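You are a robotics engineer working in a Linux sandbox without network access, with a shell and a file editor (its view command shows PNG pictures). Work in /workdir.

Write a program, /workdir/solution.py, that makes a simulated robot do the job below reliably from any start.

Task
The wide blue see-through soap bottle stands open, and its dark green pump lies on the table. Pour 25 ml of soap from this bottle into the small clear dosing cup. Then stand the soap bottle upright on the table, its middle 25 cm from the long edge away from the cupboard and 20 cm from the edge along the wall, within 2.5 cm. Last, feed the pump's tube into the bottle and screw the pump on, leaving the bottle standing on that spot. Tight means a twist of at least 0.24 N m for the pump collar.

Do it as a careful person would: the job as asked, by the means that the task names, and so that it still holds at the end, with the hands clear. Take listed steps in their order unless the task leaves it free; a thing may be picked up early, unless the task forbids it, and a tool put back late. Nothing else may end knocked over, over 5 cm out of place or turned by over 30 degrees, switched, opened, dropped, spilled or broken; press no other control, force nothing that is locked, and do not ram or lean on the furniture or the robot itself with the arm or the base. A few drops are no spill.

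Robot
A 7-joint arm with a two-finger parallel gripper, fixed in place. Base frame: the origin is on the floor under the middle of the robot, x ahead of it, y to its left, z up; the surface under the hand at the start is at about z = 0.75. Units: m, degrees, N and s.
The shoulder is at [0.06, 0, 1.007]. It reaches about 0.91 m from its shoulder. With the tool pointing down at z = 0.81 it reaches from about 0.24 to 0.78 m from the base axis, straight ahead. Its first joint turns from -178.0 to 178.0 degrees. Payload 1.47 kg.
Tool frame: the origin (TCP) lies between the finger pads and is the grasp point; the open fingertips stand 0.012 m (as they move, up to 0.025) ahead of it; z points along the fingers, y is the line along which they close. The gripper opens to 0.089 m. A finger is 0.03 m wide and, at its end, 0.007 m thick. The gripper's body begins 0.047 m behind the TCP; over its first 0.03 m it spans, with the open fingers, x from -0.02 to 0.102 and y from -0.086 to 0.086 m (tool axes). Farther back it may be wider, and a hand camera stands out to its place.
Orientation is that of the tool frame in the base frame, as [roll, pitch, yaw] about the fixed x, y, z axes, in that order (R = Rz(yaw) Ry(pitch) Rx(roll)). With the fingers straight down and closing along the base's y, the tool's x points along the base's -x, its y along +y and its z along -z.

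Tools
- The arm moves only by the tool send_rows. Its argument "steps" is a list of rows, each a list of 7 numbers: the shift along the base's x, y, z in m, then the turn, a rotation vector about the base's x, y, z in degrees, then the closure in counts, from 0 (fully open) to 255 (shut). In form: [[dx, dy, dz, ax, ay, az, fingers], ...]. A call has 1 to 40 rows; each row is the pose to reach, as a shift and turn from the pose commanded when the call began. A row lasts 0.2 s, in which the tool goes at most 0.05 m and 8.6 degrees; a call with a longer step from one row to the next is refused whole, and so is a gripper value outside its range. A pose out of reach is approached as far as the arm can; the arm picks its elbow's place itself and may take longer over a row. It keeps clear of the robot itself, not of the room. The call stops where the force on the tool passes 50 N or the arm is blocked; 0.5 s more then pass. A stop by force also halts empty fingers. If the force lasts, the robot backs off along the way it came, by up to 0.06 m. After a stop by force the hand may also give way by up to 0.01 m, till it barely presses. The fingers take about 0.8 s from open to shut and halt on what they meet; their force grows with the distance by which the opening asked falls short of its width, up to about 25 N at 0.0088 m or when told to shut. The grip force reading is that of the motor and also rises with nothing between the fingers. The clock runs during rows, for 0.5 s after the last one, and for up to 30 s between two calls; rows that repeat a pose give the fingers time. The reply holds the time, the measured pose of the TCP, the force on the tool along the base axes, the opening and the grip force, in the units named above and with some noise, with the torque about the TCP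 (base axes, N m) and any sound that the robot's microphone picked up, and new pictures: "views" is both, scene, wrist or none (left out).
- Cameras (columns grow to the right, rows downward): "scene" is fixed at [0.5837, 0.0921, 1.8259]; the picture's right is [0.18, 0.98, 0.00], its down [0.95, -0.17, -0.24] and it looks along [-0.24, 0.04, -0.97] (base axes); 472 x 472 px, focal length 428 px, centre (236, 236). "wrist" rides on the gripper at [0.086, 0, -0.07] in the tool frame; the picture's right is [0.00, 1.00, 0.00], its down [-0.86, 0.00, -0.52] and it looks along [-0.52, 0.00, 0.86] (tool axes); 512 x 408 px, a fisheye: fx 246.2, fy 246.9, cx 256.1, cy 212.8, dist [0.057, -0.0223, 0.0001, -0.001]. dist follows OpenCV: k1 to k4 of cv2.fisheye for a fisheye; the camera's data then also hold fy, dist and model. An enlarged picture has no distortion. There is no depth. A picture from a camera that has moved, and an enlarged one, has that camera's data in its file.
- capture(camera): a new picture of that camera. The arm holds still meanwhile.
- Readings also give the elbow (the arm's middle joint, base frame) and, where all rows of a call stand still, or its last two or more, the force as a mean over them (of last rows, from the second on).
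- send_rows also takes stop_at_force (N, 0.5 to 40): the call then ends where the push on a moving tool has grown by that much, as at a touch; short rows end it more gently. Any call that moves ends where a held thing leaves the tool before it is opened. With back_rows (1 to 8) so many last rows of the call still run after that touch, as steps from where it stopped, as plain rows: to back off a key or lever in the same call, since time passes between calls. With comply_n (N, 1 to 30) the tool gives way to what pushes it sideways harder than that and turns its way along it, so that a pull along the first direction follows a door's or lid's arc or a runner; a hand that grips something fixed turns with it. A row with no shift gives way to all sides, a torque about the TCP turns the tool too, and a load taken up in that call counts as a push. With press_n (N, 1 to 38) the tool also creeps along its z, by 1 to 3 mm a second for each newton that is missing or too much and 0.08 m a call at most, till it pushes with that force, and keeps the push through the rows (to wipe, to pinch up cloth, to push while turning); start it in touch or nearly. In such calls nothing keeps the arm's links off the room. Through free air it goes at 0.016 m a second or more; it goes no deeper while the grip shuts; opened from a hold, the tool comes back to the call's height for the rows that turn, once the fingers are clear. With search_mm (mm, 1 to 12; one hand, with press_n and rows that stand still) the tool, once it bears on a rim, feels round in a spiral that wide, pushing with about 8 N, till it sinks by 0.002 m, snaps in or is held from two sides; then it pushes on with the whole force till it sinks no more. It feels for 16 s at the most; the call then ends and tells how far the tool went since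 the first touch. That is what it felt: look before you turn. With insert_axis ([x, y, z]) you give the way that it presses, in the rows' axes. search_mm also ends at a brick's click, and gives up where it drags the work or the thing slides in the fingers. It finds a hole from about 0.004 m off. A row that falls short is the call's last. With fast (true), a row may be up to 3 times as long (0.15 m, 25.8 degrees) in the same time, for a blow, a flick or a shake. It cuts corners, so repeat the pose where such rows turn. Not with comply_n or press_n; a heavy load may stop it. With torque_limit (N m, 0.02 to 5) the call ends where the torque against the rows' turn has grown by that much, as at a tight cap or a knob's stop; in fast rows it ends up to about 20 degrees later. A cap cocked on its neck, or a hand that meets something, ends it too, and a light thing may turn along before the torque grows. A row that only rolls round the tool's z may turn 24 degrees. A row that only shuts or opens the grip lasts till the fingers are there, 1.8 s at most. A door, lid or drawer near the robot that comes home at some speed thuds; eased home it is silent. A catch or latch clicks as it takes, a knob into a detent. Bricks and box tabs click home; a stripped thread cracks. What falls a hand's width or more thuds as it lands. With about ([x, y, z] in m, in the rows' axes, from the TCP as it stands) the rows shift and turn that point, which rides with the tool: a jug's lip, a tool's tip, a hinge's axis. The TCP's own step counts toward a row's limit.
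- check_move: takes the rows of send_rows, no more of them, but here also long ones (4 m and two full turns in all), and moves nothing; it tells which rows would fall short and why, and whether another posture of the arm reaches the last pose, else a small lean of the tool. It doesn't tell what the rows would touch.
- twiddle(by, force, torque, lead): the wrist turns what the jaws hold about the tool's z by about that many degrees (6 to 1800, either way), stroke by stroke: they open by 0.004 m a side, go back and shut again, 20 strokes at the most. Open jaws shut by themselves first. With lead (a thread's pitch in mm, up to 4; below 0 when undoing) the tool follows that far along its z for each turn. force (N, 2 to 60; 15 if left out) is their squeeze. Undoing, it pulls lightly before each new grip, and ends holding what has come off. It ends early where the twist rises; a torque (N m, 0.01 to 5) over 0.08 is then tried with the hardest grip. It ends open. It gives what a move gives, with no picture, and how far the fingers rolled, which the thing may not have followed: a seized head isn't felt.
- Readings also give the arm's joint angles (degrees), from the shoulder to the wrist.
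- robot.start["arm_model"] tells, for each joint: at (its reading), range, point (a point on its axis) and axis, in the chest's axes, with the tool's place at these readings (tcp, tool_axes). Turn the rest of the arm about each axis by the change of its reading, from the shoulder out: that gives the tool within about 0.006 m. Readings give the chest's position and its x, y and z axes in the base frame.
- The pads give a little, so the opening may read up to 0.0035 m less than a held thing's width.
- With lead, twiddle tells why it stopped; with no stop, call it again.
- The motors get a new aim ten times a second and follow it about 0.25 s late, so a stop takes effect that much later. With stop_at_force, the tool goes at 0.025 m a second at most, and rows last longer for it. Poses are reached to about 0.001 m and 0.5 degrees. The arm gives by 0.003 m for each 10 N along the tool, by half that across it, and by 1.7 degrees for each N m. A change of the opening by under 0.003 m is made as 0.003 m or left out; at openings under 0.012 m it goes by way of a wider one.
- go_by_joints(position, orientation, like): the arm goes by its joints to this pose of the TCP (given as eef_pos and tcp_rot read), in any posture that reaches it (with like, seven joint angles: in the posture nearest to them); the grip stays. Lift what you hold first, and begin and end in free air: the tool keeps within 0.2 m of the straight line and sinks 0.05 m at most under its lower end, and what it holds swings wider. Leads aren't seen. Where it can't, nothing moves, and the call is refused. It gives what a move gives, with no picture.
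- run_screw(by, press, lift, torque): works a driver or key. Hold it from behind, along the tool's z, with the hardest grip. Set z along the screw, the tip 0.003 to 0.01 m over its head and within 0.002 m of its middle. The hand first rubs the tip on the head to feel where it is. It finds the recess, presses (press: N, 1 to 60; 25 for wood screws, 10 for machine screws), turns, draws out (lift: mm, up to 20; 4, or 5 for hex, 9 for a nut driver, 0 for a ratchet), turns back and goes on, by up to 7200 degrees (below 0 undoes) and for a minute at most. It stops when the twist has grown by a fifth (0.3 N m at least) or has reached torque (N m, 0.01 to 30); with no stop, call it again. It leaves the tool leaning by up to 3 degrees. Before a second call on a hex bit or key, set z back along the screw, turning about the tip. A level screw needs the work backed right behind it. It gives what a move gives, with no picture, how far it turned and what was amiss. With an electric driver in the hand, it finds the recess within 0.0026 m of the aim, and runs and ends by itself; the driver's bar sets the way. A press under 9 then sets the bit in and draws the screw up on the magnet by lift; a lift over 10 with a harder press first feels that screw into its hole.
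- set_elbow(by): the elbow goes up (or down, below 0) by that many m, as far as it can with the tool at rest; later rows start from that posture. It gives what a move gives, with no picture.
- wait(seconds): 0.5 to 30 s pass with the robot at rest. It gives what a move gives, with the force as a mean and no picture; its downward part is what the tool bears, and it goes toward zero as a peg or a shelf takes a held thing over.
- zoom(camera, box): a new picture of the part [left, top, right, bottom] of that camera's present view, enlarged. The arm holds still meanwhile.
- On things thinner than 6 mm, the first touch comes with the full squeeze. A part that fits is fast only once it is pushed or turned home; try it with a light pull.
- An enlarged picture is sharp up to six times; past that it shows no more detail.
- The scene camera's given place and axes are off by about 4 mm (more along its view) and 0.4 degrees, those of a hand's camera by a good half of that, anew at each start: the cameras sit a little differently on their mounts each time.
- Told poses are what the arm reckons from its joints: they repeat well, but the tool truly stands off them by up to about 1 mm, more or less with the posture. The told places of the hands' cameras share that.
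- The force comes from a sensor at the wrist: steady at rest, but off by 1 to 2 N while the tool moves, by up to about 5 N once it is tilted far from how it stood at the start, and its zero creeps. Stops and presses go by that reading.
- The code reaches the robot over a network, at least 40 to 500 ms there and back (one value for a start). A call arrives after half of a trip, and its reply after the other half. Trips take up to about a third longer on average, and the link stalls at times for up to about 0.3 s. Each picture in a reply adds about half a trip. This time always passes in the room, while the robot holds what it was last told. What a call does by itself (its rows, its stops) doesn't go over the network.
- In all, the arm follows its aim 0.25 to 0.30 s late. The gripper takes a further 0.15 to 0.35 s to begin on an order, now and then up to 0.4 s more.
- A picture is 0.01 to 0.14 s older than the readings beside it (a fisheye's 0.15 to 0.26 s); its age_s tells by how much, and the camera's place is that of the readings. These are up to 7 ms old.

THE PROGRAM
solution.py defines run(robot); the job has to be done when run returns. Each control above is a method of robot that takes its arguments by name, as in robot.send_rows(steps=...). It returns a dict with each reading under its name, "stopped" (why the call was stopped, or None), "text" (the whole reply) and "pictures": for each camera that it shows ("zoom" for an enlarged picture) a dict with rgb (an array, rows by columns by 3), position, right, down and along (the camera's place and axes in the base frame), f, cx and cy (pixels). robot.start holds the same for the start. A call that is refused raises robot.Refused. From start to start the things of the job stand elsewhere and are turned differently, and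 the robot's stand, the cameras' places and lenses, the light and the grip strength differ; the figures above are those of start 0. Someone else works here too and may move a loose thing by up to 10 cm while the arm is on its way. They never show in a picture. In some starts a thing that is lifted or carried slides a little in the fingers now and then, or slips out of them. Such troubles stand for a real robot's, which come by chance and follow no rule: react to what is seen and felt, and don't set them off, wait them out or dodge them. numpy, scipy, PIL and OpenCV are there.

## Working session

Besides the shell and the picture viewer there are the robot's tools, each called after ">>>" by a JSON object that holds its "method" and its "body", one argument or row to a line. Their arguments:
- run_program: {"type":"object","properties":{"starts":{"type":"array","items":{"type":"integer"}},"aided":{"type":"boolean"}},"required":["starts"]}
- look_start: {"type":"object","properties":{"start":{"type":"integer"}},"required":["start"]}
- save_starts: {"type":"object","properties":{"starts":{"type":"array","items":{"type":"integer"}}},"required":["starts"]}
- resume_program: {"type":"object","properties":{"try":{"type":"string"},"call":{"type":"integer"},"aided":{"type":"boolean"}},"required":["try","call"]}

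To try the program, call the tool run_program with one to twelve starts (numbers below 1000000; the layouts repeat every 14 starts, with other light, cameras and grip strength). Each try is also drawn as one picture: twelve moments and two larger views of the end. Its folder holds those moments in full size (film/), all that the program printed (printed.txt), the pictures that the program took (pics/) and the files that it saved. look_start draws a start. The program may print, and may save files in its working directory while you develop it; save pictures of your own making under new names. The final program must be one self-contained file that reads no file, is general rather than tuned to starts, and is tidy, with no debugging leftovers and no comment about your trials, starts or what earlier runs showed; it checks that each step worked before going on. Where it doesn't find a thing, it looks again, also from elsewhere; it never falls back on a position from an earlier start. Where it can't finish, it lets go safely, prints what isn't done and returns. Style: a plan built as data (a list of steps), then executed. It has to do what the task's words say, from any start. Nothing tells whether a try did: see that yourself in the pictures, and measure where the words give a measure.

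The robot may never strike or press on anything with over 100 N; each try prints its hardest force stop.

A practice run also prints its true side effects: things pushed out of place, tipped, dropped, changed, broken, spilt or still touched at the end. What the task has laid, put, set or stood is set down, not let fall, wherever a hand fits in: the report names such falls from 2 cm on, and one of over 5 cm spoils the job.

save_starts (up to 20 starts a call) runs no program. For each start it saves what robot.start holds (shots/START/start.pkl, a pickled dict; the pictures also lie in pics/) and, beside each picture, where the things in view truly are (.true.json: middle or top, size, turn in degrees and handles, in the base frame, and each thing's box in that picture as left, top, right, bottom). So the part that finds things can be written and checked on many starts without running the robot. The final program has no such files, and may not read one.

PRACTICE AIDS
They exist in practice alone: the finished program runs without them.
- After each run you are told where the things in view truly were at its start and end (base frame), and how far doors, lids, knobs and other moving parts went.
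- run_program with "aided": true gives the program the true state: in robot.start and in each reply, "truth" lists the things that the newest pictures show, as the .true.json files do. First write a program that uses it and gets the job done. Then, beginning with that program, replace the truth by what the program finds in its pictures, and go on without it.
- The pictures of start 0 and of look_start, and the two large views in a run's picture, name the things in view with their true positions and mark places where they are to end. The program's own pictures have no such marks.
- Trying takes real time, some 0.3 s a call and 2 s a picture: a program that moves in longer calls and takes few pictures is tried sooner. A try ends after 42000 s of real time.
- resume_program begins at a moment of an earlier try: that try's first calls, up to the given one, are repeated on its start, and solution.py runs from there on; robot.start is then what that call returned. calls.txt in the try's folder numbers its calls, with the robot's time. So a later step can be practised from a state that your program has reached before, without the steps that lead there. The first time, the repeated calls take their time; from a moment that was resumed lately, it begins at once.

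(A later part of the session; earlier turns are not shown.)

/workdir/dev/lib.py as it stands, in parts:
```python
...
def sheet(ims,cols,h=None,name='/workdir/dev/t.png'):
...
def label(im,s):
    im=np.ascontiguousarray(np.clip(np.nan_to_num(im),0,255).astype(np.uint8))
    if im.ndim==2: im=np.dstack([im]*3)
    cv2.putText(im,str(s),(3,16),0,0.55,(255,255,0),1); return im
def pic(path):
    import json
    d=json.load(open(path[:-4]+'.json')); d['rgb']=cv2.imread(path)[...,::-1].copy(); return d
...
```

```bash
cd /workdir && cat dev/src/a_head* dev/src/c_arm* dev/src/d1_fit*
```

```text
"""Dose soap into a cup, stand the bottle on its spot, and screw its pump on.

The job is the list PLAN at the end of this file. Each step looks before it acts and checks
what it did. Lengths are in metres, angles in degrees, places in the robot's base frame.
"""
import math
from collections import Counter, defaultdict, namedtuple

import cv2
import numpy as np
from scipy import ndimage
from scipy.spatial.transform import Rotation

UP = np.array([0.0, 0.0, 1.0])
TABLE_Z = 0.75


class Trouble(Exception):
    """A step did not work; the message says what was seen or felt."""


# ---------------------------------------------------------------- geometry

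Pose = namedtuple("Pose", "p R")
Lie = namedtuple("Lie", "base axis side")       # where a thing is, its axis, and a direction across it


def unit(v):
    v = np.asarray(v, float)
    return v / np.linalg.norm(v, axis=-1, keepdims=True)


def turn(axis, degrees):
    return Rotation.from_rotvec(unit(axis) * math.radians(degrees)).as_matrix()


def turn_onto(a, b):
    """The smallest rotation that takes direction a to direction b."""
    return Rotation.align_vectors([unit(b)], [unit(a)])[0].as_matrix()


def angle_between(a, b):
    return math.degrees(math.acos(np.clip(unit(a) @ unit(b), -1, 1)))


def heading(degrees):
    return np.array([math.cos(math.radians(degrees)), math.sin(math.radians(degrees)), 0.0])


def bearing(v):
    return math.degrees(math.atan2(v[1], v[0]))


def wrapped(degrees):
    return (degrees + 180) % 360 - 180


def on_table(xy, height=0.0):
    return np.array([xy[0], xy[1], TABLE_Z + height])


def hand_axes(azimuth, pitch):
    """Tool axes with the fingers toward `azimuth`, `pitch` below level, the camera above or ahead."""
    ahead, a = heading(azimuth), math.radians(pitch)
    z = ahead * math.cos(a) - UP * math.sin(a)
    x = ahead * math.sin(a) + UP * math.cos(a)
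    return np.column_stack([x, np.cross(z, x), z])


def shifted(pose, by):
    return Pose(pose.p + by, pose.R)


def between(a, b, shares):
    spin = Rotation.from_matrix(b.R @ a.R.T).as_rotvec()
    return [Pose(a.p + (b.p - a.p) * s, Rotation.from_rotvec(spin * s).as_matrix() @ a.R) for s in shares]


def in_tool(lie, pose):
    return Lie((lie.base - pose.p) @ pose.R, lie.axis @ pose.R, lie.side @ pose.R)


def in_room(lie, pose):
    return Lie(pose.p + lie.base @ pose.R.T, lie.axis @ pose.R.T, lie.side @ pose.R.T)


def varied(lie, rows):
    """Lies near a given one: rows of a shift, a tilt as a rotation vector, and a roll about the axis."""
    spin = Rotation.from_rotvec(rows[..., 3:6], degrees=True) * Rotation.from_rotvec(rows[..., 6:] * lie.axis, degrees=True)
    return Lie(lie.base + rows[..., :3], spin.apply(lie.axis), spin.apply(lie.side))

# ---------------------------------------------------------------- the robot

WIDEST = 0.0888


class View:
    """A picture with its camera."""

    def __init__(self, picture):
        self.rgb = np.asarray(picture["rgb"], np.float32)
        self.position = np.array(picture["position"], float)
        self.axes = unit([picture["right"], picture["down"], picture["along"]])
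        self.focal = np.array([picture["f"], picture.get("fy", picture["f"])])
        self.centre = np.array([picture["cx"], picture["cy"]])
        self.bend = picture["dist"] if picture.get("model") == "fisheye" else None
        self.size = np.array(self.rgb.shape[1::-1])

    def pixels(self, X):
        c = (np.asarray(X) - self.position) @ self.axes.T
        if self.bend is None:
            return self.centre - 0.5 + self.focal * c[..., :2] / np.maximum(c[..., 2:], 1e-6)
        r = np.maximum(np.linalg.norm(c[..., :2], axis=-1, keepdims=True), 1e-9)
        return self.centre - 0.5 + self.focal * c[..., :2] / r * self.bent(np.arctan2(r, c[..., 2:]))

    def bent(self, a):
        return a * np.polyval([*self.bend[::-1], 1], np.minimum(a, 1.4) ** 2)

    def rays(self):
        """The direction in which each pixel looks."""
        xy = (np.dstack(np.meshgrid(*map(np.arange, self.size))) + 0.5 - self.centre) / self.focal
        if self.bend is None:
            return unit(np.concatenate([xy, np.ones_like(xy[..., :1])], axis=-1)) @ self.axes
        r = np.maximum(np.linalg.norm(xy, axis=-1, keepdims=True), 1e-9)
        angles = np.linspace(0, 1.5, 300)
        a = np.interp(r, self.bent(angles), angles)
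        return np.concatenate([xy / r * np.sin(a), np.cos(a)], axis=-1) @ self.axes

    def on_table(self):
        """Where each pixel's ray meets the table's plane."""
        rays = self.rays()
        return self.position + rays * (TABLE_Z - self.position[2]) / np.minimum(rays[..., 2:], -1e-3)

    def sample(self, image, uv, outside=np.nan):
        """Values of an image of this view's size at the pixels uv."""
        flat = np.asarray(uv, np.float32).reshape(-1, 2)
        rows = np.resize(flat, (len(flat) // 1024 + 1, 1024, 2))
        values = cv2.remap(image, rows, None, cv2.INTER_LINEAR, borderValue=(outside,) * 4)
        return values.reshape(-1, *image.shape[2:])[:len(flat)].reshape(*np.shape(uv)[:-1], *image.shape[2:])


class Arm:
    """The robot's controls in terms of poses and postures."""

    def __init__(self, robot, room):
        self.robot = robot
        self.linkage = Linkage(robot.start)
        self.planner = Planner(self.linkage, room)
        self.closure = 0
        self.reply = robot.start
        self.lens = View(robot.start["pictures"]["wrist"])
        self.mount = Pose((self.lens.position - self.pose.p) @ self.pose.R, self.lens.axes @ self.pose.R)
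        self.camera_error = np.zeros(3)         # how far the hand's camera sits from its told place

    @property
    def pose(self):
        return Pose(np.array(self.reply["eef_pos"]), Rotation.from_euler("xyz", self.reply["tcp_rot"], degrees=True).as_matrix())

    @property
    def q(self):
        return np.array(self.reply["joint angles"])

    @property
    def opening(self):
        return self.reply["grip_width"]

    def call(self, control, **arguments):
        reply = getattr(self.robot, control)(**arguments)
        if "eef_pos" in reply:
            self.reply = reply
        return reply

    def follow(self, poses, **options):
        """Goes through the poses, a row each; returns why it stopped early, or None."""
        for i in range(0, len(poses), 40):
            here = self.pose
            rows = [[*(pose.p - here.p).tolist(), *Rotation.from_matrix(pose.R @ here.R.T).as_rotvec(degrees=True).tolist(),
                     self.closure] for pose in poses[i:i + 40]]
            stopped = self.call("send_rows", steps=rows, **options)["stopped"]
            if stopped:
                return stopped
        return None

    def line(self, goal, stride=0.03, **options):
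        """Goes straight to a pose, easing in and out."""
        here = self.pose
        spin = math.degrees(Rotation.from_matrix(goal.R @ here.R.T).magnitude())
        count = math.ceil(1.5 * max(np.linalg.norm(goal.p - here.p) / stride, spin / 6, 0.1))
        s = np.arange(1, count + 1) / count
        return self.follow(between(here, goal, s * s * (3 - 2 * s)), **options)

    def move(self, goal, stride=0.03):
        """A straight move that nothing may stop."""
        stopped = self.line(goal, stride)
        if stopped or np.linalg.norm(self.pose.p - goal.p) > 0.006:
            raise Trouble(f"a move did not arrive: {stopped}")

    def travel(self, q_goal, tool_balls, upright=None):
        """Goes through free air to a posture; returns whether it got there."""
        route = self.planner.route(self.q, q_goal, tool_balls, upright)
        if route is None:
            return False
        for q_from, q_to in zip([self.q, *route], route):
            hops = math.ceil(max(np.abs((q_to - q_from) / [50, 40, 50, 50, 50, 50, 120]).max(), 0.01))
            for i in range(1, hops + 1):
                if not self.hop(q_from + (q_to - q_from) * i / hops):
                    return False
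        return True

    def hop(self, q):
        pose = self.linkage.pose(q)
        try:
            reply = self.call("go_by_joints", position=pose.p.tolist(), like=q.tolist(),
                              orientation=Rotation.from_matrix(pose.R).as_euler("xyz", degrees=True).tolist())
        except self.robot.Refused:
            return False
        if reply["stopped"]:
            raise Trouble(f"a move did not arrive: {reply['stopped']}")
        return True

    def open_to(self, width):
        self.closure = int(round(255 * (1 - min(width, WIDEST) / WIDEST)))
        self.call("send_rows", steps=[[0, 0, 0, 0, 0, 0, self.closure]])

    def shut(self):
        self.open_to(0.0)

    def rest(self, seconds):
        self.call("wait", seconds=seconds)

    def overview(self):
        return View(self.call("capture", camera="scene")["pictures"]["scene"])

    def picture(self):
        return self.corrected(self.call("capture", camera="wrist")["pictures"]["wrist"])

    def close_up(self, balls):
        """An enlarged picture from the hand's camera that takes in these balls."""
        pose, lens = self.pose, self.lens
        lens.position, lens.axes = pose.p + pose.R @ self.mount.p, self.mount.R @ pose.R.T
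        middles = lens.pixels(balls[:, :3])
        radii = lens.focal[0] * np.arctan((balls[:, 3:] + 0.008) / np.linalg.norm(balls[:, :3] - lens.position, axis=1, keepdims=True))
        low, high = (middles - radii).min(axis=0), (middles + radii).max(axis=0)
        half = np.clip((high - low).max() / 2, 42, 190)
        u, v = np.clip((low + high) / 2, half, lens.size - half)
        box = [int(u - half), int(v - half), int(u + half), int(v + half)]
        return self.corrected(self.call("zoom", camera="wrist", box=box)["pictures"]["zoom"])

    def corrected(self, picture):
        view = View(picture)
        view.position -= self.pose.R @ self.camera_error
        return view


# ---------------------------------------------------------------- fitting outlines to pictures

class Shape:
    """A turned shape. Its points are (place along the axis, radius), given in millimetres.

    `solids` are convex profiles; `rings` are circles that show all round, `bands` only in front.
    """

    def __init__(self, solids, rings=(), bands=(), spacing=3.0):
        sides = []
        circles = [(*ring, 1, 0, -1, 0) for ring in rings] + [(*band, 0, 1, 0, 0) for band in bands]
        for profile in map(np.array, solids):
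            steps = np.diff(profile, axis=0)
            normals = unit(steps[:, ::-1] * [-1, 1])
            circles += np.hstack([profile[1:-1], normals[:-1], normals[1:]]).tolist()
            for first, step in zip(profile, steps):
                count = math.ceil(step[0] / spacing)
                sides += [(*(first + step * (i + 0.5) / count) / 1000, -step[1] / step[0], hand)
                          for i in range(count) for hand in (-1, 1)]
        self.sides = np.reshape(sides, (-1, 4)).T
        self.circles = np.reshape([(s / 1000, r / 1000, angle, *normals) for s, r, *normals in circles
                                   for angle in np.linspace(-np.pi, np.pi, int(6.3 * r / spacing) + 8, endpoint=False)], (-1, 7)).T

    def outline(self, base, axis, eye):
        """Points of the outline seen from `eye`, the directions across it, and which of them show."""
        base, axis = np.broadcast_arrays(np.atleast_2d(base)[:, None], np.atleast_2d(axis)[:, None])
        height = ((eye - base) * axis).sum(axis=-1)
        toward = eye - base - height[..., None] * axis
        away = np.linalg.norm(toward, axis=-1) + 1e-9
        toward = toward / away[..., None]
        aside = np.cross(axis, toward)

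        def around(angle):
            return np.cos(angle)[..., None] * toward + np.sin(angle)[..., None] * aside

        s, r, slope, hand = self.sides
        cosine = (r + slope * (s - height)) / away
        out = around(hand * np.arccos(np.clip(cosine, -1, 1)))
        sides = base + s[:, None] * axis + r[:, None] * out, out + slope[:, None] * axis, np.abs(cosine) < 1
        s, r, angle, *normals = self.circles
        points = base + s[:, None] * axis + r[:, None] * around(angle)
        before, after = (ns * (height - s) + nr * (away * np.cos(angle) - r) > 0 for ns, nr in (normals[:2], normals[2:]))
        circles = points, np.cross(points - eye, around(angle + np.pi / 2)), before != after
        return joined(sides, circles)


def joined(*outlines):
    return tuple(np.concatenate(parts, axis=1) for parts in zip(*outlines))


class Edges:
    """The edges of a picture, with their direction as a doubled angle."""

    def __init__(self, view):
        self.view = view
        smooth = cv2.GaussianBlur(np.log(view.rgb + 15), (0, 0), 0.9)
        gx, gy = cv2.Sobel(smooth, -1, 1, 0), cv2.Sobel(smooth, -1, 0, 1)
        strength = (gx * gx + gy * gy).sum(axis=2)
        level = strength / 2 + cv2.GaussianBlur(strength, (0, 0), 1.5) / 2 + 8 * np.median(strength)
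        self.field = np.dstack([(gx * gx - gy * gy).sum(axis=2), 2 * (gx * gy).sum(axis=2)]) / level[..., None]

    def support(self, field, points, across, shows):
        """How well each outline lies along edges, from -1 to 1."""
        points, values = points[shows], np.full(shows.shape, np.nan)
        uv = self.view.pixels(points)
        du, dv = unit(self.view.pixels(points + 1e-4 * unit(across[shows] + 1e-12)) - uv + 1e-12).T
        edge = self.view.sample(field, uv)
        values[shows] = edge[:, 0] * (du * du - dv * dv) + 2 * edge[:, 1] * du * dv
        return np.nansum(values, axis=1) / np.maximum(np.isfinite(values).sum(axis=1), 1 + shows.sum(axis=1) / 2)

    def fit(self, outline, reach, pixels):
        """The numbers within `reach` of zero whose outline lies best on the edges, and how well.

        `outline` takes rows of numbers; `pixels` is how far the outline may be off at first.
        """
        random, reach = np.random.default_rng(0), np.array(reach, float)
        rows = reach * random.uniform(-1, 1, (1500, len(reach))) * np.linspace(0, 20, 1500).clip(0, 1)[:, None]
        for blur in np.geomspace(max(pixels / 10, 2.0), 0.6, 3 + 3 * np.count_nonzero(reach)):
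            scores = self.support(cv2.GaussianBlur(self.field, (0, 0), blur), *outline(rows))
            best = rows[np.argsort(-scores)[:24]]
            spread = (best[random.integers(24, size=300)] - best[random.integers(24, size=300)]) * random.uniform(0.1, 0.9, (300, 1))
            jitter = random.normal(0, 1, spread.shape) * reach * blur / pixels / 3
            rows = np.vstack([best, np.clip(best[random.integers(12, size=300)] + spread + jitter, -reach, reach)])
        return best[0], float(scores.max())

    def find(self, thing, guess, reach, frame=Pose(np.zeros(3), np.eye(3))):
        """How a thing lies within `reach` (as for `varied`, in the frame's axes) of a guess, and how well that fits."""
        eye, local = self.view.position, in_tool(guess, frame)
        pixels = self.view.focal[0] * max(reach[:3]) / np.linalg.norm(guess.base - eye)
        change, score = self.fit(lambda rows: thing.outline(in_room(varied(local, rows), frame), eye), reach, pixels)
        return in_room(varied(local, change), frame), score

    def table_edge(self, edge, near):
        """A table's edge (outward normal, offset) made exact about a place, and how well it fits."""
        outward = np.r_[edge[0], 0]
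        middle = on_table(near) + outward * (edge[1] - edge[0] @ near)
        along, steps = np.cross(UP, outward), np.linspace(-0.18, 0.18, 120)

        def outline(rows):
            points = middle + steps[:, None] * along + (rows[:, :1] + rows[:, 1:] * steps)[..., None] * outward
            return points, np.broadcast_to(outward, points.shape), np.ones(points.shape[:2], bool)

        (shift, slant), score = self.fit(outline, [0.025, 0.1], 15)
        normal = unit(outward - slant * along)
        return (normal[:2], normal @ (middle + shift * outward)), score
```

```bash
cd /workdir && cat dev/src/b_plan* dev/src/d2_survey*; cat dev/lib.py dev/ed.py
```

```text
# ---------------------------------------------------------------- postures and clearance

# Balls (x, y, z, radius) in the tool's frame that cover the hand and its camera.
HAND_BALLS = np.array([
    [0, 0, -0.125, 0.048], [0, 0.028, -0.078, 0.038], [0, -0.028, -0.078, 0.038], [-0.04, 0, -0.10, 0.025],
    [0, 0.062, -0.050, 0.028], [0, -0.062, -0.050, 0.028], [0, 0.05, -0.002, 0.018], [0, -0.05, -0.002, 0.018],
    [0.086, 0, -0.072, 0.026], [0.06, 0, -0.115, 0.022]])
MAST = np.array([-0.11, 0.168])      # the post on the robot's stand
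MAST_RADIUS = 0.03


class Linkage:
    """Forward and inverse kinematics of the arm, for many postures at once."""

    def __init__(self, start):
        model, chest = start["arm_model"], np.array(start["chest position"])
        self.zero, self.limits = np.array(model["at"]), np.array(model["range"])
        self.points, self.axes = np.array(model["point"]) + chest, unit(model["axis"])
        self.tool = Pose(np.array(model["tcp"]) + chest,
                         Rotation.from_matrix(np.array(model["tool_axes"]).T).as_matrix())
        self.shoulder = self.points[1]

    def forward(self, q):
        """Tool places, tool axes, joint places and joint axes of the postures q."""
        q = np.atleast_2d(q)
        R, shift = np.tile(np.eye(3), (len(q), 1, 1)), np.zeros((len(q), 3))
        points, axes = np.empty((len(q), 7, 3)), np.empty((len(q), 7, 3))
        for i in range(7):
            points[:, i], axes[:, i] = R @ self.points[i] + shift, R @ self.axes[i]
            a = np.radians(q[:, i] - self.zero[i])[:, None, None]
            k = np.cross(np.eye(3), self.axes[i])
            R = R @ (np.eye(3) + np.sin(a) * k + (1 - np.cos(a)) * (k @ k))
            shift = points[:, i] - R @ self.points[i]
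        return R @ self.tool.p + shift, R @ self.tool.R, points, axes

    def pose(self, q):
        p, R = self.forward(q)[:2]
        return Pose(p[0], R[0])

    def solve(self, p, R, q, rounds):
        """Postures near q that reach the poses (p, R), and which of them do."""
        for _ in range(rounds):
            here, axes_here, points, axes = self.forward(q)
            spin = Rotation.from_matrix(R @ axes_here.transpose(0, 2, 1)).as_rotvec()
            miss = np.hstack([p - here, 0.3 * spin])
            size = np.linalg.norm(miss, axis=1)
            J = np.concatenate([np.cross(axes, here[:, None] - points), 0.3 * axes], axis=2)
            wish = miss * np.minimum(1, 0.1 / (size + 1e-9))[:, None]
            step = J @ np.linalg.solve(J.transpose(0, 2, 1) @ J + 3e-4 * np.eye(6), wish[..., None])
            q = np.clip(q + np.degrees(step[..., 0]), *self.limits.T)
        return q, size < 0.001

    def slack(self, q):
        return np.minimum(q - self.limits[:, 0], self.limits[:, 1] - q).min(axis=-1)

    def balls(self, q, tool_balls):
        """Middles and radii of balls that cover the arm (first eight) and the hand."""
        p, R, points, _ = self.forward(q)
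        shoulder, upper, elbow, wrist, flange = (points[:, i] for i in (1, 2, 3, 5, 6))
        motor = flange - 0.09 * R[:, :, 2]
        arm = [(shoulder + upper) / 2, elbow, 0.7 * elbow + 0.3 * wrist, 0.45 * elbow + 0.55 * wrist,
               0.2 * elbow + 0.8 * wrist, wrist, motor, flange - 0.03 * R[:, :, 2]]
        hand = p[:, None] + tool_balls[:, :3] @ R.transpose(0, 2, 1)
        radii = np.r_[0.075, 0.09, 0.085, 0.08, 0.065, 0.07, 0.06, 0.048, tool_balls[:, 3]]
        return np.concatenate([np.stack(arm, axis=1), hand], axis=1), radii


class Room:
    """What the arm has to keep clear of: table, wall, mast, clutter and the things of the job."""

    CELL = 0.01
    LOW, HIGH = np.array([0.1, -0.7, TABLE_Z]), np.array([1.1, 0.8, TABLE_Z + 0.4])

    def __init__(self):
        self.wall = (np.array([0.0, 1.0]), 0.52)        # outward normal and offset; cautious till seen
        self.unseen_top = TABLE_Z + 0.17                # how high things may stand till they are seen
        self.heights = self.clutter = None
        self.things = {}                                # thing: balls that cover it

    @classmethod
    def grid(cls, cell):
        x, y = np.meshgrid(*(np.arange(low, high + cell / 2, cell) for low, high in zip(cls.LOW[:2], cls.HIGH[:2])), indexing="ij")
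        return np.dstack([x, y, np.full_like(x, TABLE_Z)])

    def set_clutter(self, heights):
        levels = (np.arange(round((self.HIGH[2] - self.LOW[2]) / self.CELL) + 1) - 0.5) * self.CELL
        solid = (levels <= heights[..., None]) & (heights[..., None] > 0)
        solid[0, 0, 0] = True
        self.heights, self.unseen_top = heights, TABLE_Z
        self.clutter = ndimage.distance_transform_edt(~solid) * self.CELL - self.CELL / 2

    def put(self, thing, balls):
        """Makes a thing an obstacle of its own, and no longer part of the clutter."""
        self.things[thing] = balls
        gaps = np.linalg.norm(self.grid(self.CELL)[..., None, :2] - balls[:, :2], axis=-1) - balls[:, 3]
        self.set_clutter(np.where(gaps.min(axis=-1) < 0.018, 0.0, self.heights))

    def distance(self, X, ignore=None):
        """Distance of the points X from the nearest obstacle."""
        d = np.minimum(X[..., 2] - self.unseen_top, self.wall[1] - X[..., :2] @ self.wall[0])
        d = np.minimum(d, np.linalg.norm(X[..., :2] - MAST, axis=-1) - MAST_RADIUS)
        if self.clutter is not None:
            cells = np.moveaxis((X - self.LOW) / self.CELL, -1, 0)
            d = np.minimum(d, ndimage.map_coordinates(self.clutter, cells, order=1, cval=1.0))
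        for thing, balls in self.things.items():
            for ball in balls if thing is not ignore else ():
                d = np.minimum(d, np.linalg.norm(X - ball[:3], axis=-1) - ball[3])
        return d


Choice = namedtuple("Choice", "cost key q")


class Planner:
    """Picks postures for straight moves, and routes through free air between postures."""

    def __init__(self, linkage, room):
        self.linkage, self.room = linkage, room
        self.random = np.random.default_rng(1)

    def clearance(self, q, tool_balls, ignore=None):
        X, radii = self.linkage.balls(q, tool_balls)
        free = (self.room.distance(X, ignore) - radii).min(axis=1)
        shoulder = self.linkage.shoulder
        far, far_radii = X[:, 5:], radii[5:]
        column = np.hypot(np.linalg.norm(far[..., :2] - shoulder[:2], axis=-1), np.maximum(far[..., 2] - shoulder[2], 0))
        upper_arm = np.linalg.norm(far - X[:, :1], axis=-1)
        return np.minimum(free, (np.minimum(column - 0.06, upper_arm - 0.05) - far_radii).min(axis=1))

    def choices(self, paths, q_now, tool_balls, ignore=None, seeds=24):
        """Ranks the paths ({key: poses}, all equally long) with a posture to begin each in."""
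        keys = [key for key in paths for _ in range(seeds)]
        p = np.array([[pose.p for pose in paths[key]] for key in keys])
        R = np.array([[pose.R for pose in paths[key]] for key in keys])
        q = self.random.uniform(-1, 1, (len(keys), 7)) * [25, 25, 15, 35, 130, 80, 170] + [0, 20, 0, 105, 0, 30, 0]
        q[:, 0] += np.degrees(np.arctan2(p[:, 0, 1], p[:, 0, 0] - self.linkage.shoulder[0]))
        q[::seeds] = q_now
        first, good = self.linkage.solve(p[:, 0], R[:, 0], q, 40)
        q, free, slack, effort = first, np.inf, np.inf, 0.0
        for i in range(p.shape[1]):
            before = q
            q, reached = self.linkage.solve(p[:, i], R[:, i], q, 8)
            good &= reached & (np.abs(q - before).max(axis=1) < 45)
            effort = effort + np.abs(q - before).max(axis=1)
            free = np.minimum(free, self.clearance(q, tool_balls, ignore))
            slack = np.minimum(slack, self.linkage.slack(q))
        good &= (free > 0.002) & (slack > 4)
        cost = (np.maximum(0, 0.04 - free) * 100 + np.maximum(0, 25 - slack) / 8 + np.abs(first[:, 2]) / 50
                + effort / 150 + np.abs(first - q_now) @ [1, 1, 1, 1, 1, 1, 0.4] / 200)
        return [Choice(cost[i], keys[i], first[i]) for i in np.argsort(cost) if good[i]]

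    def route(self, q_from, q_to, tool_balls, upright=None):
        """Postures to pass on the way, or None. `upright` is (direction in the tool, greatest tilt)."""
        ends = self.clearance(np.array([q_from, q_to]), tool_balls)
        shares = np.linspace(0, 1, 14)[:, None]
        needed = np.minimum(0.015, ends.min() - 0.004)

        def judge(vias):
            nodes = np.concatenate([np.tile(q_from, (len(vias), 1, 1)), vias, np.tile(q_to, (len(vias), 1, 1))], axis=1)
            legs = np.diff(nodes, axis=1)
            q = (nodes[:, :-1, None] + shares * legs[:, :, None]).reshape(-1, 7)
            free = self.clearance(q, tool_balls).reshape(len(vias), -1)
            fault = np.maximum(0, needed - free).max(axis=1) * 100
            if upright is not None:
                tilt = np.degrees(np.arccos(np.clip(self.linkage.forward(q)[1][:, 2] @ upright[0], -1, 1)))
                fault += np.maximum(0, tilt.reshape(len(vias), -1) - upright[1]).max(axis=1) / 10
            length = np.linalg.norm(legs * [2, 2, 1, 1.5, 1, 1, 0.5], axis=2).sum(axis=1)
            return 20 * fault + 60 * np.maximum(0, 0.04 - free).mean(axis=1) + length / 200, fault, free.min(axis=1)

        best = q_from + np.array([[1 / 3], [2 / 3]]) * (q_to - q_from)
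        cost, fault, free = (value[0] for value in judge(best[None]))
        if fault == 0 and free >= min(0.03, ends.min() - 0.002):
            return [q_to]
        for spread in (30, 30, 20, 20, 12, 12, 8, 8, 4, 4):
            vias = best + self.random.normal(0, 1, (120, 2, 7)) * self.random.uniform(0.2, 1, (120, 1, 1)) * spread
            vias = np.clip(vias, self.linkage.limits[:, 0] + 6, self.linkage.limits[:, 1] - 6)
            costs, faults, _ = judge(vias)
            if costs.min() < cost:
                best, cost, fault = vias[costs.argmin()], costs.min(), faults[costs.argmin()]
        return [*best, q_to] if fault == 0 else None



# ---------------------------------------------------------------- the table and what stands on it

def beyond(edges, X):
    """How far the points X lie outside the table's edges."""
    return np.max([X[..., :2] @ normal - offset for normal, offset in edges], axis=0)


def oddness(view, hand_full):
    """How unlike the table's wood each pixel is: about 0 for wood, 1 for grey, NaN if it tells nothing."""
    red, green, blue = np.moveaxis(np.log(cv2.GaussianBlur(view.rgb, (0, 0), 1.0) + 4), -1, 0)
    tint = np.dstack([red - green, red - blue])
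    if view.bend is not None:
        x, y, z = np.moveaxis(view.rays() @ view.axes.T, -1, 0)
        fingers = (y > 0.12 * z) & (np.abs(x) > 0.28 * z) & (np.abs(x) < 1.9 * y + 0.3 * z)
        tint[fingers | (y > (0.0 if hand_full else 0.5) * z) | (z < 0.55)] = np.nan
    on_top = view.sample(tint, view.pixels(Room.grid(0.02)[10:36, 25:58])).reshape(-1, 2)
    less_green, less_blue = np.moveaxis(np.nanpercentile(on_top, 60, axis=0) - tint, -1, 0)
    pale = (less_green / 0.2 + less_blue / 0.42) / 2
    return np.maximum(pale, np.abs(less_blue - 2.0 * less_green) / 0.22).astype(np.float32)


class Survey:
    """What a set of pictures tells of the table. `edges` are its near edge and the one at the wall."""

    def __init__(self, views, edges=None, hand_full=False):
        self.views = [(view, oddness(view, hand_full)) for view in views]
        self.edges = edges or [self.edge([-1, 0], [(0.5, y) for y in np.arange(-0.1, 0.45, 0.01)]),
                               self.edge([0, 1], [(x, 0.2) for x in np.arange(0.33, 0.8, 0.01)])]
        for view, odd in self.views:
            odd[beyond(self.edges, view.on_table()) > -0.008] = np.nan

    def readings(self, X):
        """Oddness at the points X, one row for each picture."""
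        return np.array([view.sample(odd, view.pixels(X)) for view, odd in self.views])

    def edge(self, outward, starts):
        """The edge that is met going outward from these places, as outward normal and offset."""
        outward, steps = np.array(outward, float), np.arange(0.0, 0.7, 0.002)
        lines = np.array(starts)[:, None] + steps[:, None] * outward
        odd = np.ma.median(np.ma.masked_invalid(self.readings(np.insert(lines, 2, TABLE_Z, axis=-1))), axis=0).filled(1.2)
        last = np.argmax(np.cumsum(np.clip(0.7 - odd, -0.25, 0.5), axis=1), axis=1)
        points = lines[np.arange(len(lines)), last] + 0.001 * outward
        normals = np.array([turn(UP, a)[:2, :2] @ outward for a in np.arange(-25, 25, 0.25)])
        offsets = normals @ points.T
        misses = np.abs(offsets - np.median(offsets, axis=1, keepdims=True))
        best = np.minimum(misses, 0.008).mean(axis=1).argmin()
        if np.mean(misses[best] < 0.008) < 0.5:
            raise Trouble("an edge of the table does not show")
        return normals[best], np.median(offsets[best])

    def heights(self):
        """How high something may stand on each cell of the room's grid."""
        grid, votes = Room.grid(Room.CELL), []
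        for level in (np.arange(15) + 0.5) * Room.CELL:
            odd = self.readings(grid + level * UP)
            seen_through = np.nansum(np.clip((0.6 - odd) / 0.3, 0, 1), axis=0)
            votes.append(np.where(np.isfinite(odd).any(axis=0), np.maximum(1 - seen_through, -0.5), 0.001))
        heights = np.argmax(np.cumsum([0 * votes[0], *votes], axis=0), axis=0) * Room.CELL
        return np.where(beyond(self.edges, grid) < -0.035, heights, 0.0)

    def candidates(self, thing, near=None):
        """The ways in which the thing most likely rests on the table, best first."""
        cell = 0.005
        grid, layers = Room.grid(cell), {}
        for height in set(thing.marks[:, 2]):
            odd = np.clip(self.readings(grid + height * UP), 0, 1)
            layers[height] = (np.nansum(odd, axis=0) + 0.1) / (np.isfinite(odd).sum(axis=0) + 0.3)
        scores = []
        for angle in thing.headings:
            shifts = np.rint(thing.marks[:, :2] @ turn(UP, -angle)[:2, :2] / cell).astype(int)
            scores.append(sum(weight * np.roll(layers[height], -shift, (0, 1)) for shift, (*_, height, weight) in zip(shifts, thing.marks)))
        score, which = np.max(scores, axis=0), np.argmax(scores, axis=0)
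        allowed = beyond(self.edges, grid) < -0.01
        if near is not None:
            allowed &= np.linalg.norm(grid[..., :2] - near[:2], axis=-1) < 0.16
        peaks = map(tuple, np.argwhere(allowed & (score == ndimage.maximum_filter(score, 11))))
        return [thing.resting(grid[peak], thing.headings[which[peak]]) for peak in sorted(peaks, key=lambda peak: -score[peak])[:4]]
import sys,glob,pickle,os,time
src=''.join(open(f).read() for f in sorted(glob.glob('/workdir/dev/src/[a-f]*_*.py')))
exec(compile(src,'SRC','exec'))
np.set_printoptions(precision=4, suppress=True, linewidth=170)
def logs():
    out={}
    for f in glob.glob('/workdir/runs/01[34]_start*/log.pkl'):
        out[int(f.split('start')[1].split('/')[0])]=f
    return dict(sorted(out.items()))
def load(n): return pickle.load(open(logs()[n],'rb'))
def tr(e,name):
    for t in e['truth']:
        if t['name']==name: return t
def anytr(L,name):
    for e in L:
        t=tr(e,name)
        if t: return t
def tag(L,t): return [e for e in L if e['tag']==t]
def sheet(ims,cols,h=None,name='/workdir/dev/t.png'):
    L=[]
    for im in ims:
        im=np.clip(np.nan_to_num(im),0,255).astype(np.uint8)
        if im.ndim==2: im=np.dstack([im]*3)
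        if h: im=cv2.resize(im,(int(im.shape[1]*h/im.shape[0]),h),interpolation=cv2.INTER_AREA)
        L.append(im)
    rows=[]
    for i in range(0,len(L),cols):
        H=max(x.shape[0] for x in L[i:i+cols])
        rows.append(np.hstack([cv2.copyMakeBorder(x,0,H-x.shape[0],0,2,0) for x in L[i:i+cols]]))
    W=max(r.shape[1] for r in rows)
    cv2.imwrite(name,np.vstack([cv2.copyMakeBorder(r,0,2,0,W-r.shape[1],0) for r in rows])[...,::-1])
def label(im,s):
    im=np.ascontiguousarray(np.clip(np.nan_to_num(im),0,255).astype(np.uint8))
    if im.ndim==2: im=np.dstack([im]*3)
    cv2.putText(im,str(s),(3,16),0,0.55,(255,255,0),1); return im
def pic(path):
    import json
    d=json.load(open(path[:-4]+'.json')); d['rgb']=cv2.imread(path)[...,::-1].copy(); return d
def draw(view,out,scale=1,im=None,col=(255,0,0)):
    if im is None: im=cv2.resize(np.clip(view.rgb,0,255).astype(np.uint8),None,fx=scale,fy=scale,interpolation=cv2.INTER_CUBIC)
    P,_,ok=out
    for u,v in (view.pixels(P[0][ok[0]])+0.5)*scale-0.5:
        if abs(u)<5000 and abs(v)<5000: cv2.circle(im,(int(round(u*4)),int(round(v*4))),5,col,-1,cv2.LINE_AA,2)
    return im
import glob
def sub(a,b,count=1):
    hits=[f for f in sorted(glob.glob('/workdir/dev/src/*.py')) if a in open(f).read()]
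    assert len(hits)==1,(hits,a); s=open(hits[0]).read(); assert count==0 or s.count(a)==count,(s.count(a),a); open(hits[0],'w').write(s.replace(a,b))
def cut(a,z,b):
    hits=[f for f in sorted(glob.glob('/workdir/dev/src/*.py')) if a in open(f).read()]
    assert len(hits)==1,(hits,a); s=open(hits[0]).read(); i=s.index(a); j=s.index(z,i+1) if z else len(s); open(hits[0],'w').write(s[:i]+b+s[j:])
```

>>> {"method": "run_program", "body": {
  "starts": [2],
  "aided": true
}}

```text
start 2: the program ran to its end; ended at 394 s after 258 calls; force stops 0; side effects: none; picture: runs/024_start2/film.png
truly, at the start (base frame, m): soap pump bottle middle [0.521, 0.189, 0.817], turned -136.0 degrees; dosing cup middle [0.529, 0.003, 0.774], turned 134.0 degrees; table top top [0.75, 0.025, 0.75], turned 0.0 degrees; jar lid middle [0.64, -0.15, 0.779], turned 0.0 degrees; travel jar middle [0.64, -0.15, 0.766], turned 0.0 degrees; soap pump middle [0.706, 0.201, 0.76], slid to -0.0 (shut 0.0, open 0.011); pump swivel middle [0.703, 0.222, 0.763], turned to -0.0 degrees (shut 0.0, open 360.0); pump collar middle [0.704, 0.289, 0.771], turned 0.0 degrees; bottle cap middle [0.65, -0.28, 0.831], turned -85.0 degrees
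truly, at the end (base frame, m): soap pump bottle middle [0.534, 0.455, 0.817], turned 163.0 degrees; dosing cup middle [0.529, 0.003, 0.774], turned 134.0 degrees; soap pump middle [0.707, 0.201, 0.76], slid to -0.0 (shut 0.0, open 0.011); pump swivel middle [0.703, 0.221, 0.763], turned to -0.0 degrees (shut 0.0, open 360.0); pump collar middle [0.705, 0.288, 0.771], turned 0.0 degrees; sponge middle [0.77, -0.15, 0.766]; blue spray button middle [0.685, 0.486, 0.874], slid to -0.0 (shut 0.0, open 0.005); spray top middle [0.685, 0.486, 0.811], turned 20.0 degrees; tall spray bottle middle [0.685, 0.486, 0.803], turned 20.0 degrees; white spray button middle [0.623, 0.496, 0.859], slid to -0.0 (shut 0.0, open 0.005); spray hood middle [0.623, 0.496, 0.856], turned -25.0 degrees; spray top middle [0.623, 0.496, 0.803], turned -25.0 degrees; slim spray bottle middle [0.623, 0.496, 0.795], turned -25.0 degrees; khaki cloth middle [1.047, -0.124, 0.764], its own corners [[0.908, -0.258, 0.753], [1.13, -0.336, 0.753], [1.199, 0.006, 0.753], [0.982, 0.088, 0.753]], 52% lying open
truly, parts that move: soap pump slides from 0 (shut) to 11 (open) mm: -0 at the start, -0 to -0 on the way, -0 at the end; pump swivel turns from 0 (shut) to 360 (open) degrees: -0 at the start, -0 to -0 on the way, -0 at the end; white spray button slides from 0 (shut) to 5 (open) mm: -0 at the start, -0 to -0 on the way, -0 at the end; blue spray button slides from 0 (shut) to 5 (open) mm: -0 at the start, -0 to -0 on the way, -0 at the end
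feed the tube into the bottle: the soap bottle is not where it was
feed the tube into the bottle: the pump caught on the bottle's mouth
feed the tube into the bottle: the pump caught on the bottle's mouth
feed the tube into the bottle: the pump caught on the bottle's mouth
feed the tube into the bottle: the pump caught on the bottle's mouth
feed the tube into the bottle: the pump caught on the bottle's mouth
feed the tube into the bottle: the soap bottle is not where it was
feed the tube into the bottle: the pump caught on the bottle's mouth
Not done: pick up the pump; feed the tube into the bottle; screw the pump down; tighten the collar; check the work and take the hand away
```

```bash
cd /workdir && sed -n '/== stand/,$p' runs/024_start2/log.txt | cut -c1-220 | head -70; ls runs/024_start2/pics | tail -70 | tr '\n' ' '; cat dev/zs.py
```

```text
== stand the bottle on its spot t 75.9
      fit soap bottle s 0.65 moved [-0.4 -0.2  0.5] err [ 1.8 -0.3 -0.7] grip [ 45.4   0.4 -27.6] th 125.1 y -0.2 [-0.5 -0.5 -0.7] 1.1s
   send_rows{'stop_at_force': 3.5} t 87.6 p [0.5315, 0.4481, 0.83] rot [-179.5, -54.9, 59.5] F [-0.1, 1.0, -0.5] T [-0.02, -0.13, -0.07] w 0.0611 27.2 stopped in row 8: the force on the tool changed by as much as was ask
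      fit soap bottle s 0.71 moved [-0.6 -1.  -0.7] err [ 0.2  0.2 -0.7] 0.7s
   saved 95.4
== find the pump t 95.4
      fit pump s 0.74 moved [ 7.9  0.9 -1.5] err [-0.1  1.9 -1.5] side 1 ax [0.02 0.99 0.16] 0.9s
== pick up the pump t 100.4
      fit pump s 0.74 moved [-0.7  1.3 -2.5] err [-0.8  3.3 -4.1] side 2 ax [0.02 0.99 0.15] 0.9s
      fit pump s 0.83 moved [ 1.1 -1.2  5. ] err [0.3 2.  0.9] side 2 ax [0.02 0.99 0.14] 0.9s
      fit pump s 0.68 moved [-0.1  0.6 -0.4] err [0.1 2.6 0.5] side -4 ax [0.02 0.99 0.11] 0.9s
      fit pump s 0.68 moved [ 0.9 -0.4 -4.6] err [ 0.8  1.9 -4.1] grip [-17.4   0.3  12.2] th 52.8 y 0.9 [ 0.2  0.9 -0.3] 0.9s
== feed the tube into the bottle t 118.3
      fit pump s 0.68 moved [-0.6 -0.6 -1.2] err [ 4.2 -1.6 -2.5] grip [-16.2  -0.4  12.6] th 51.8 y 1.0 [ 0.3  0.8 -0.4] 0.9s
      fit soap bottle s 0.32 moved [-0.1  1.4 -0. ] err [ 0.   1.6 -0.7] 0.6s
feed the tube into the bottle: the soap bottle is not where it was
   saved 130.4
== find the soap bottle t 130.4
      fit soap bottle s 0.53 moved [ 2.7 -5.8 -3.3] err [-0.3 -0.8 -3.3] 0.7s
== feed the tube into the bottle t 139.1
      fit pump s 0.69 moved [-0.   1.7  0.8] err [ 2.   5.8 -1.5] grip [-17.8   0.   13.4] th 48.6 y 0.9 [ 0.5  0.6 -0.6] 0.9s
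      fit soap bottle s 0.44 moved [0.4 0.3 3.6] err [ 0.  -0.5  0.3] 0.6s
      fit pump s 0.66 moved [0.7 1.7 0.4] err [ 1.9  7.2 -1.2] grip [-19.3  -0.3  14.5] th 48.8 y 0.8 [-0.6  0.4  0.7] 0.9s
      fit soap bottle s 0.59 moved [-0.9  0.4  0.4] err [-0.9 -0.1  0.7] 0.6s
   send_rows{'stop_at_force': 3.5} t 153.6 p [0.5262, 0.4253, 0.9819] rot [-178.5, 48.8, -104.1] F [0.0, 1.3, -0.5] T [-0.1, -0.01, -0.03] w 0.0271 28.0 stopped in row 6: the force on the tool changed by as much as was a
      fit pump s 0.68 moved [-0.6 -1.   0.2] err [ 2.   6.1 -2. ] grip [-18.7   0.1  13.6] th 48.9 y 0.8 [-0.6  0.5  0.7] 0.9s
      fit soap bottle s 0.47 moved [ 0.1  0.8 -0.3] err [-0.8 -0.3  0.4] 0.6s
   send_rows{'stop_at_force': 3.5} t 156.4 p [0.5263, 0.4269, 0.9813] rot [-178.9, 48.7, -104.0] F [-0.1, 1.3, 0.0] T [-0.12, 0.0, -0.04] w 0.0271 27.9 stopped in row 1: the force on the tool changed by as much as was as
   send_rows{'stop_at_force': 3.5} t 157.6 p [0.5263, 0.4269, 0.9811] rot [-178.9, 48.7, -104.0] F [-0.1, 1.4, -0.6] T [-0.1, -0.03, -0.05] w 0.0271 27.9 stopped in row 3: the force on the tool changed by as much as was 
feed the tube into the bottle: the pump caught on the bottle's mouth
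   saved 164.3
== feed the tube into the bottle t 164.3
      fit pump s 0.73 moved [ 0.3 -1.1 -0.3] err [ 1.4  5.5 -1.9] grip [-17.8  -0.6  13.1] th 48.8 y 0.9 [-0.6  0.4  0.7] 1.0s
      fit soap bottle s 0.40 moved [1.1 2.6 0.3] err [0.3 0.3 0.7] 0.7s
      fit pump s 0.63 moved [-0.   2.6  0.4] err [ 2.   7.6 -0.8] grip [-19.8   0.1  14.7] th 48.7 y 0.3 [-0.6  0.5  0.6] 1.0s
      fit soap bottle s 0.57 moved [-0.7 -0.4  0.5] err [-0.4 -0.1  1.3] 0.7s
   send_rows{'stop_at_force': 3.5} t 174.9 p [0.5266, 0.429, 0.9819] rot [-179.8, 48.8, -104.9] F [-0.3, 1.5, 0.1] T [-0.11, -0.02, -0.05] w 0.0271 27.6 stopped in row 6: the force on the tool changed by as much as was a
      fit pump s 0.68 moved [-0.5 -1.9 -0.6] err [ 1.2  6.4 -1.5] grip [-18.    0.2  13.6] th 48.7 y 0.6 [-0.6  0.6  0.6] 0.9s
      fit soap bottle s 0.46 moved [ 0.3  0.4 -1. ] err [-1.1 -0.7  0.3] 0.6s
   send_rows{'stop_at_force': 3.5} t 177.7 p [0.5267, 0.4299, 0.9812] rot [-179.1, 48.9, -103.8] F [-0.5, 1.1, -0.1] T [-0.18, 0.01, -0.05] w 0.0271 27.7 stopped in row 1: the force on the tool changed by as much as was 
   send_rows{'stop_at_force': 3.5} t 178.9 p [0.527, 0.43, 0.9811] rot [-179.1, 49.1, -103.9] F [0.1, 1.5, -0.6] T [-0.11, 0.0, -0.03] w 0.0271 28.0 stopped in row 3: the force on the tool changed by as much as was asked
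feed the tube into the bottle: the pump caught on the bottle's mouth
   saved 185.6
== feed the tube into the bottle t 185.6
      fit pump s 0.63 moved [-1.6 -1.6  0.1] err [ 4.2  0.3 -3.1] grip [-16.7  -1.   12.1] th 52.4 y 0.5 [ 0.3  0.9 -0.4] 1.0s
      fit soap bottle s 0.46 moved [4.2 2.  0.2] err [ 1.1 -0.7  0.5] 0.7s
      fit pump s 0.58 moved [ 1.5  0.5 -0.3] err [ 6.   0.9 -1.4] grip [-17.5  -0.9  13.5] th 50.3 y 0.6 [-0.6  0.5  0.7] 1.0s
      fit soap bottle s 0.64 moved [-0.9  0.9 -1.4] err [ 0.2  0.3 -0.9] 0.7s
   send_rows{'stop_at_force': 3.5} t 201.6 p [0.5135, 0.4491, 1.0055] rot [-179.1, 49.9, -164.0] F [-1.2, -1.0, 0.4] T [0.05, -0.04, 0.08] w 0.0271 27.9 stopped in row 4: the force on the tool changed by as much as was a
feed the tube into the bottle: the pump caught on the bottle's mouth
   saved 207.1
== feed the tube into the bottle t 207.1
      fit pump s 0.63 moved [-1.9 -0.  -0.1] err [ 4.3  0.8 -1.9] grip [-16.2  -0.4  12.1] th 53.1 y 0.5 [ 0.3  0.9 -0.4] 1.0s
      fit soap bottle s 0.48 moved [-0.2  0.1  0.8] err [ 0.1  0.4 -0.1] 0.6s
      fit pump s 0.58 moved [2.8 0.5 0.8] err [ 7.   1.5 -1.1] grip [-18.5  -0.7  13.9] th 48.8 y 0.4 [-0.6  0.4  0.7] 0.9s
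      fit soap bottle s 0.63 moved [ 0.1  0.3 -1.1] err [ 0.2  0.6 -1.2] 0.7s
   send_rows{'stop_at_force': 3.5} t 217.8 p [0.5129, 0.4517, 0.9817] rot [-179.6, 49.2, -164.7] F [-0.8, -0.9, 0.5] T [0.08, -0.04, 0.08] w 0.0271 27.9 stopped in row 6: the force on the tool changed by as much as was a
      fit pump s 0.62 moved [-1.8 -0.3 -0.5] err [ 5.1  0.6 -1.9] grip [-17.   -0.5  12.8] th 53.1 y 0.4 [ 0.4  0.7 -0.6] 0.9s
      fit soap bottle s 0.49 moved [ 0.9 -0.5  0.7] err [ 0.1  0.1 -0.5] 0.7s
   send_rows{'stop_at_force': 3.5} t 220.7 p [0.5159, 0.4509, 0.981] rot [-179.4, 50.9, -164.5] F [-0.8, -0.8, -0.4] T [0.08, -0.11, 0.07] w 0.0271 27.9 stopped in row 1: the force on the tool changed by as much as was a
   send_rows{'stop_at_force': 3.5} t 222.0 p [0.5156, 0.4506, 0.9764] rot [-179.6, 50.9, -164.5] F [-1.1, -0.7, -0.2] T [0.09, -0.1, 0.06] w 0.0271 27.8 stopped in row 3: the force on the tool changed by as much as was a
feed the tube into the bottle: the pump caught on the bottle's mouth
   saved 228.8
== feed the tube into the bottle t 228.8
      fit pump s 0.67 moved [-0.1  1.6  1.2] err [ 1.6  5.7 -0.8] grip [-18.9  -0.   13.3] th 48.7 y 0.6 [ 0.6  0.4 -0.7] 0.9s
      fit soap bottle s 0.54 moved [11.9  1.2  0.8] err [-0.   0.3  0.3] 0.7s
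      fit pump s 0.63 moved [ 0.3  0.8 -0.1] err [ 1.4  6.5 -1.2] grip [-19.4  -0.1  14. ] th 48.4 y 0.1 [ 0.5  0.6 -0.6] 1.0s
      fit soap bottle s 0.54 moved [-0.4 -1.   0.7] err [-0.4 -0.7  1. ] 0.7s
   send_rows{'stop_at_force': 3.5} t 245.5 p [0.543, 0.4343, 0.9802] rot [-179.8, 48.2, -104.6] F [0.0, 1.9, -0.1] T [-0.17, 0.01, -0.03] w 0.0271 27.6 stopped in row 6: the force on the tool changed by as much as was as
      fit pump s 0.67 moved [-0.7 -1.5 -0.6] err [ 1.4  5.4 -2.3] grip [-17.9   0.2  13.2] th 48.9 y 0.2 [ 0.5  0.7 -0.6] 1.0s
128_zoom.json 128_zoom.png 139_zoom.json 139_zoom.png 141_zoom.json 141_zoom.png 145_zoom.json 145_zoom.png 157_zoom.json 157_zoom.png 160_zoom.json 160_zoom.png 169_zoom.json 169_zoom.png 171_zoom.json 171_zoom.png 174_zoom.json 174_zoom.png 187_zoom.json 187_zoom.png 189_zoom.json 189_zoom.png 192_zoom.json 192_zoom.png 204_zoom.json 204_zoom.png 211_zoom.json 211_zoom.png 217_zoom.json 217_zoom.png 219_zoom.json 219_zoom.png 222_zoom.json 222_zoom.png 226_zoom.json 226_zoom.png 228_zoom.json 228_zoom.png 235_zoom.json 235_zoom.png 243_zoom.json 243_zoom.png 245_zoom.json 245_zoom.png 248_zoom.json 248_zoom.png 252_zoom.json 252_zoom.png 256_zoom.json 256_zoom.png 263_wrist.json 263_wrist.png 264_scene.json 264_scene.png 266_wrist.json 266_wrist.png 267_scene.json 267_scene.png 269_zoom.json 269_zoom.png 272_zoom.json 272_zoom.png 274_zoom.json 274_zoom.png 277_zoom.json 277_zoom.png 288_zoom.json 288_zoom.png 296_zoom.json 296_zoom.png import sys,glob,cv2,numpy as np
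exec(open('/workdir/dev/lib.py').read())
def zooms(run):
    ts=[float(l.split()[1]) for l in open(f'/workdir/runs/{run}/calls.txt') if l.split()[3]=='zoom']
    fs=sorted(glob.glob(f'/workdir/runs/{run}/pics/*zoom.png'),key=lambda f:int(f.split('/')[-1].split('_')[0]))
    return list(zip(ts[-len(fs):],fs))
def zoom_at(run,t): return min(zooms(run),key=lambda z:abs(z[0]-t))
if __name__=='__main__' and len(sys.argv)>3:
    run=sys.argv[1]; cols=int(sys.argv[2]); ims=[]
    for t in sys.argv[4:]:
        t,f=zoom_at(run,float(t)); ims.append(label(np.clip(pic(f)['rgb']*1.25,0,255),t))
    sheet(ims,cols,int(sys.argv[3]))
```

```bash
cd /workdir && python3 -c "
exec(open('dev/lib.py').read())
sheet([label(pic(f'runs/024_start2/pics/{n}_zoom.png')['rgb'],n) for n in (128,139,141,145,157,160)],3,500)"
```

```text
(no output)
```

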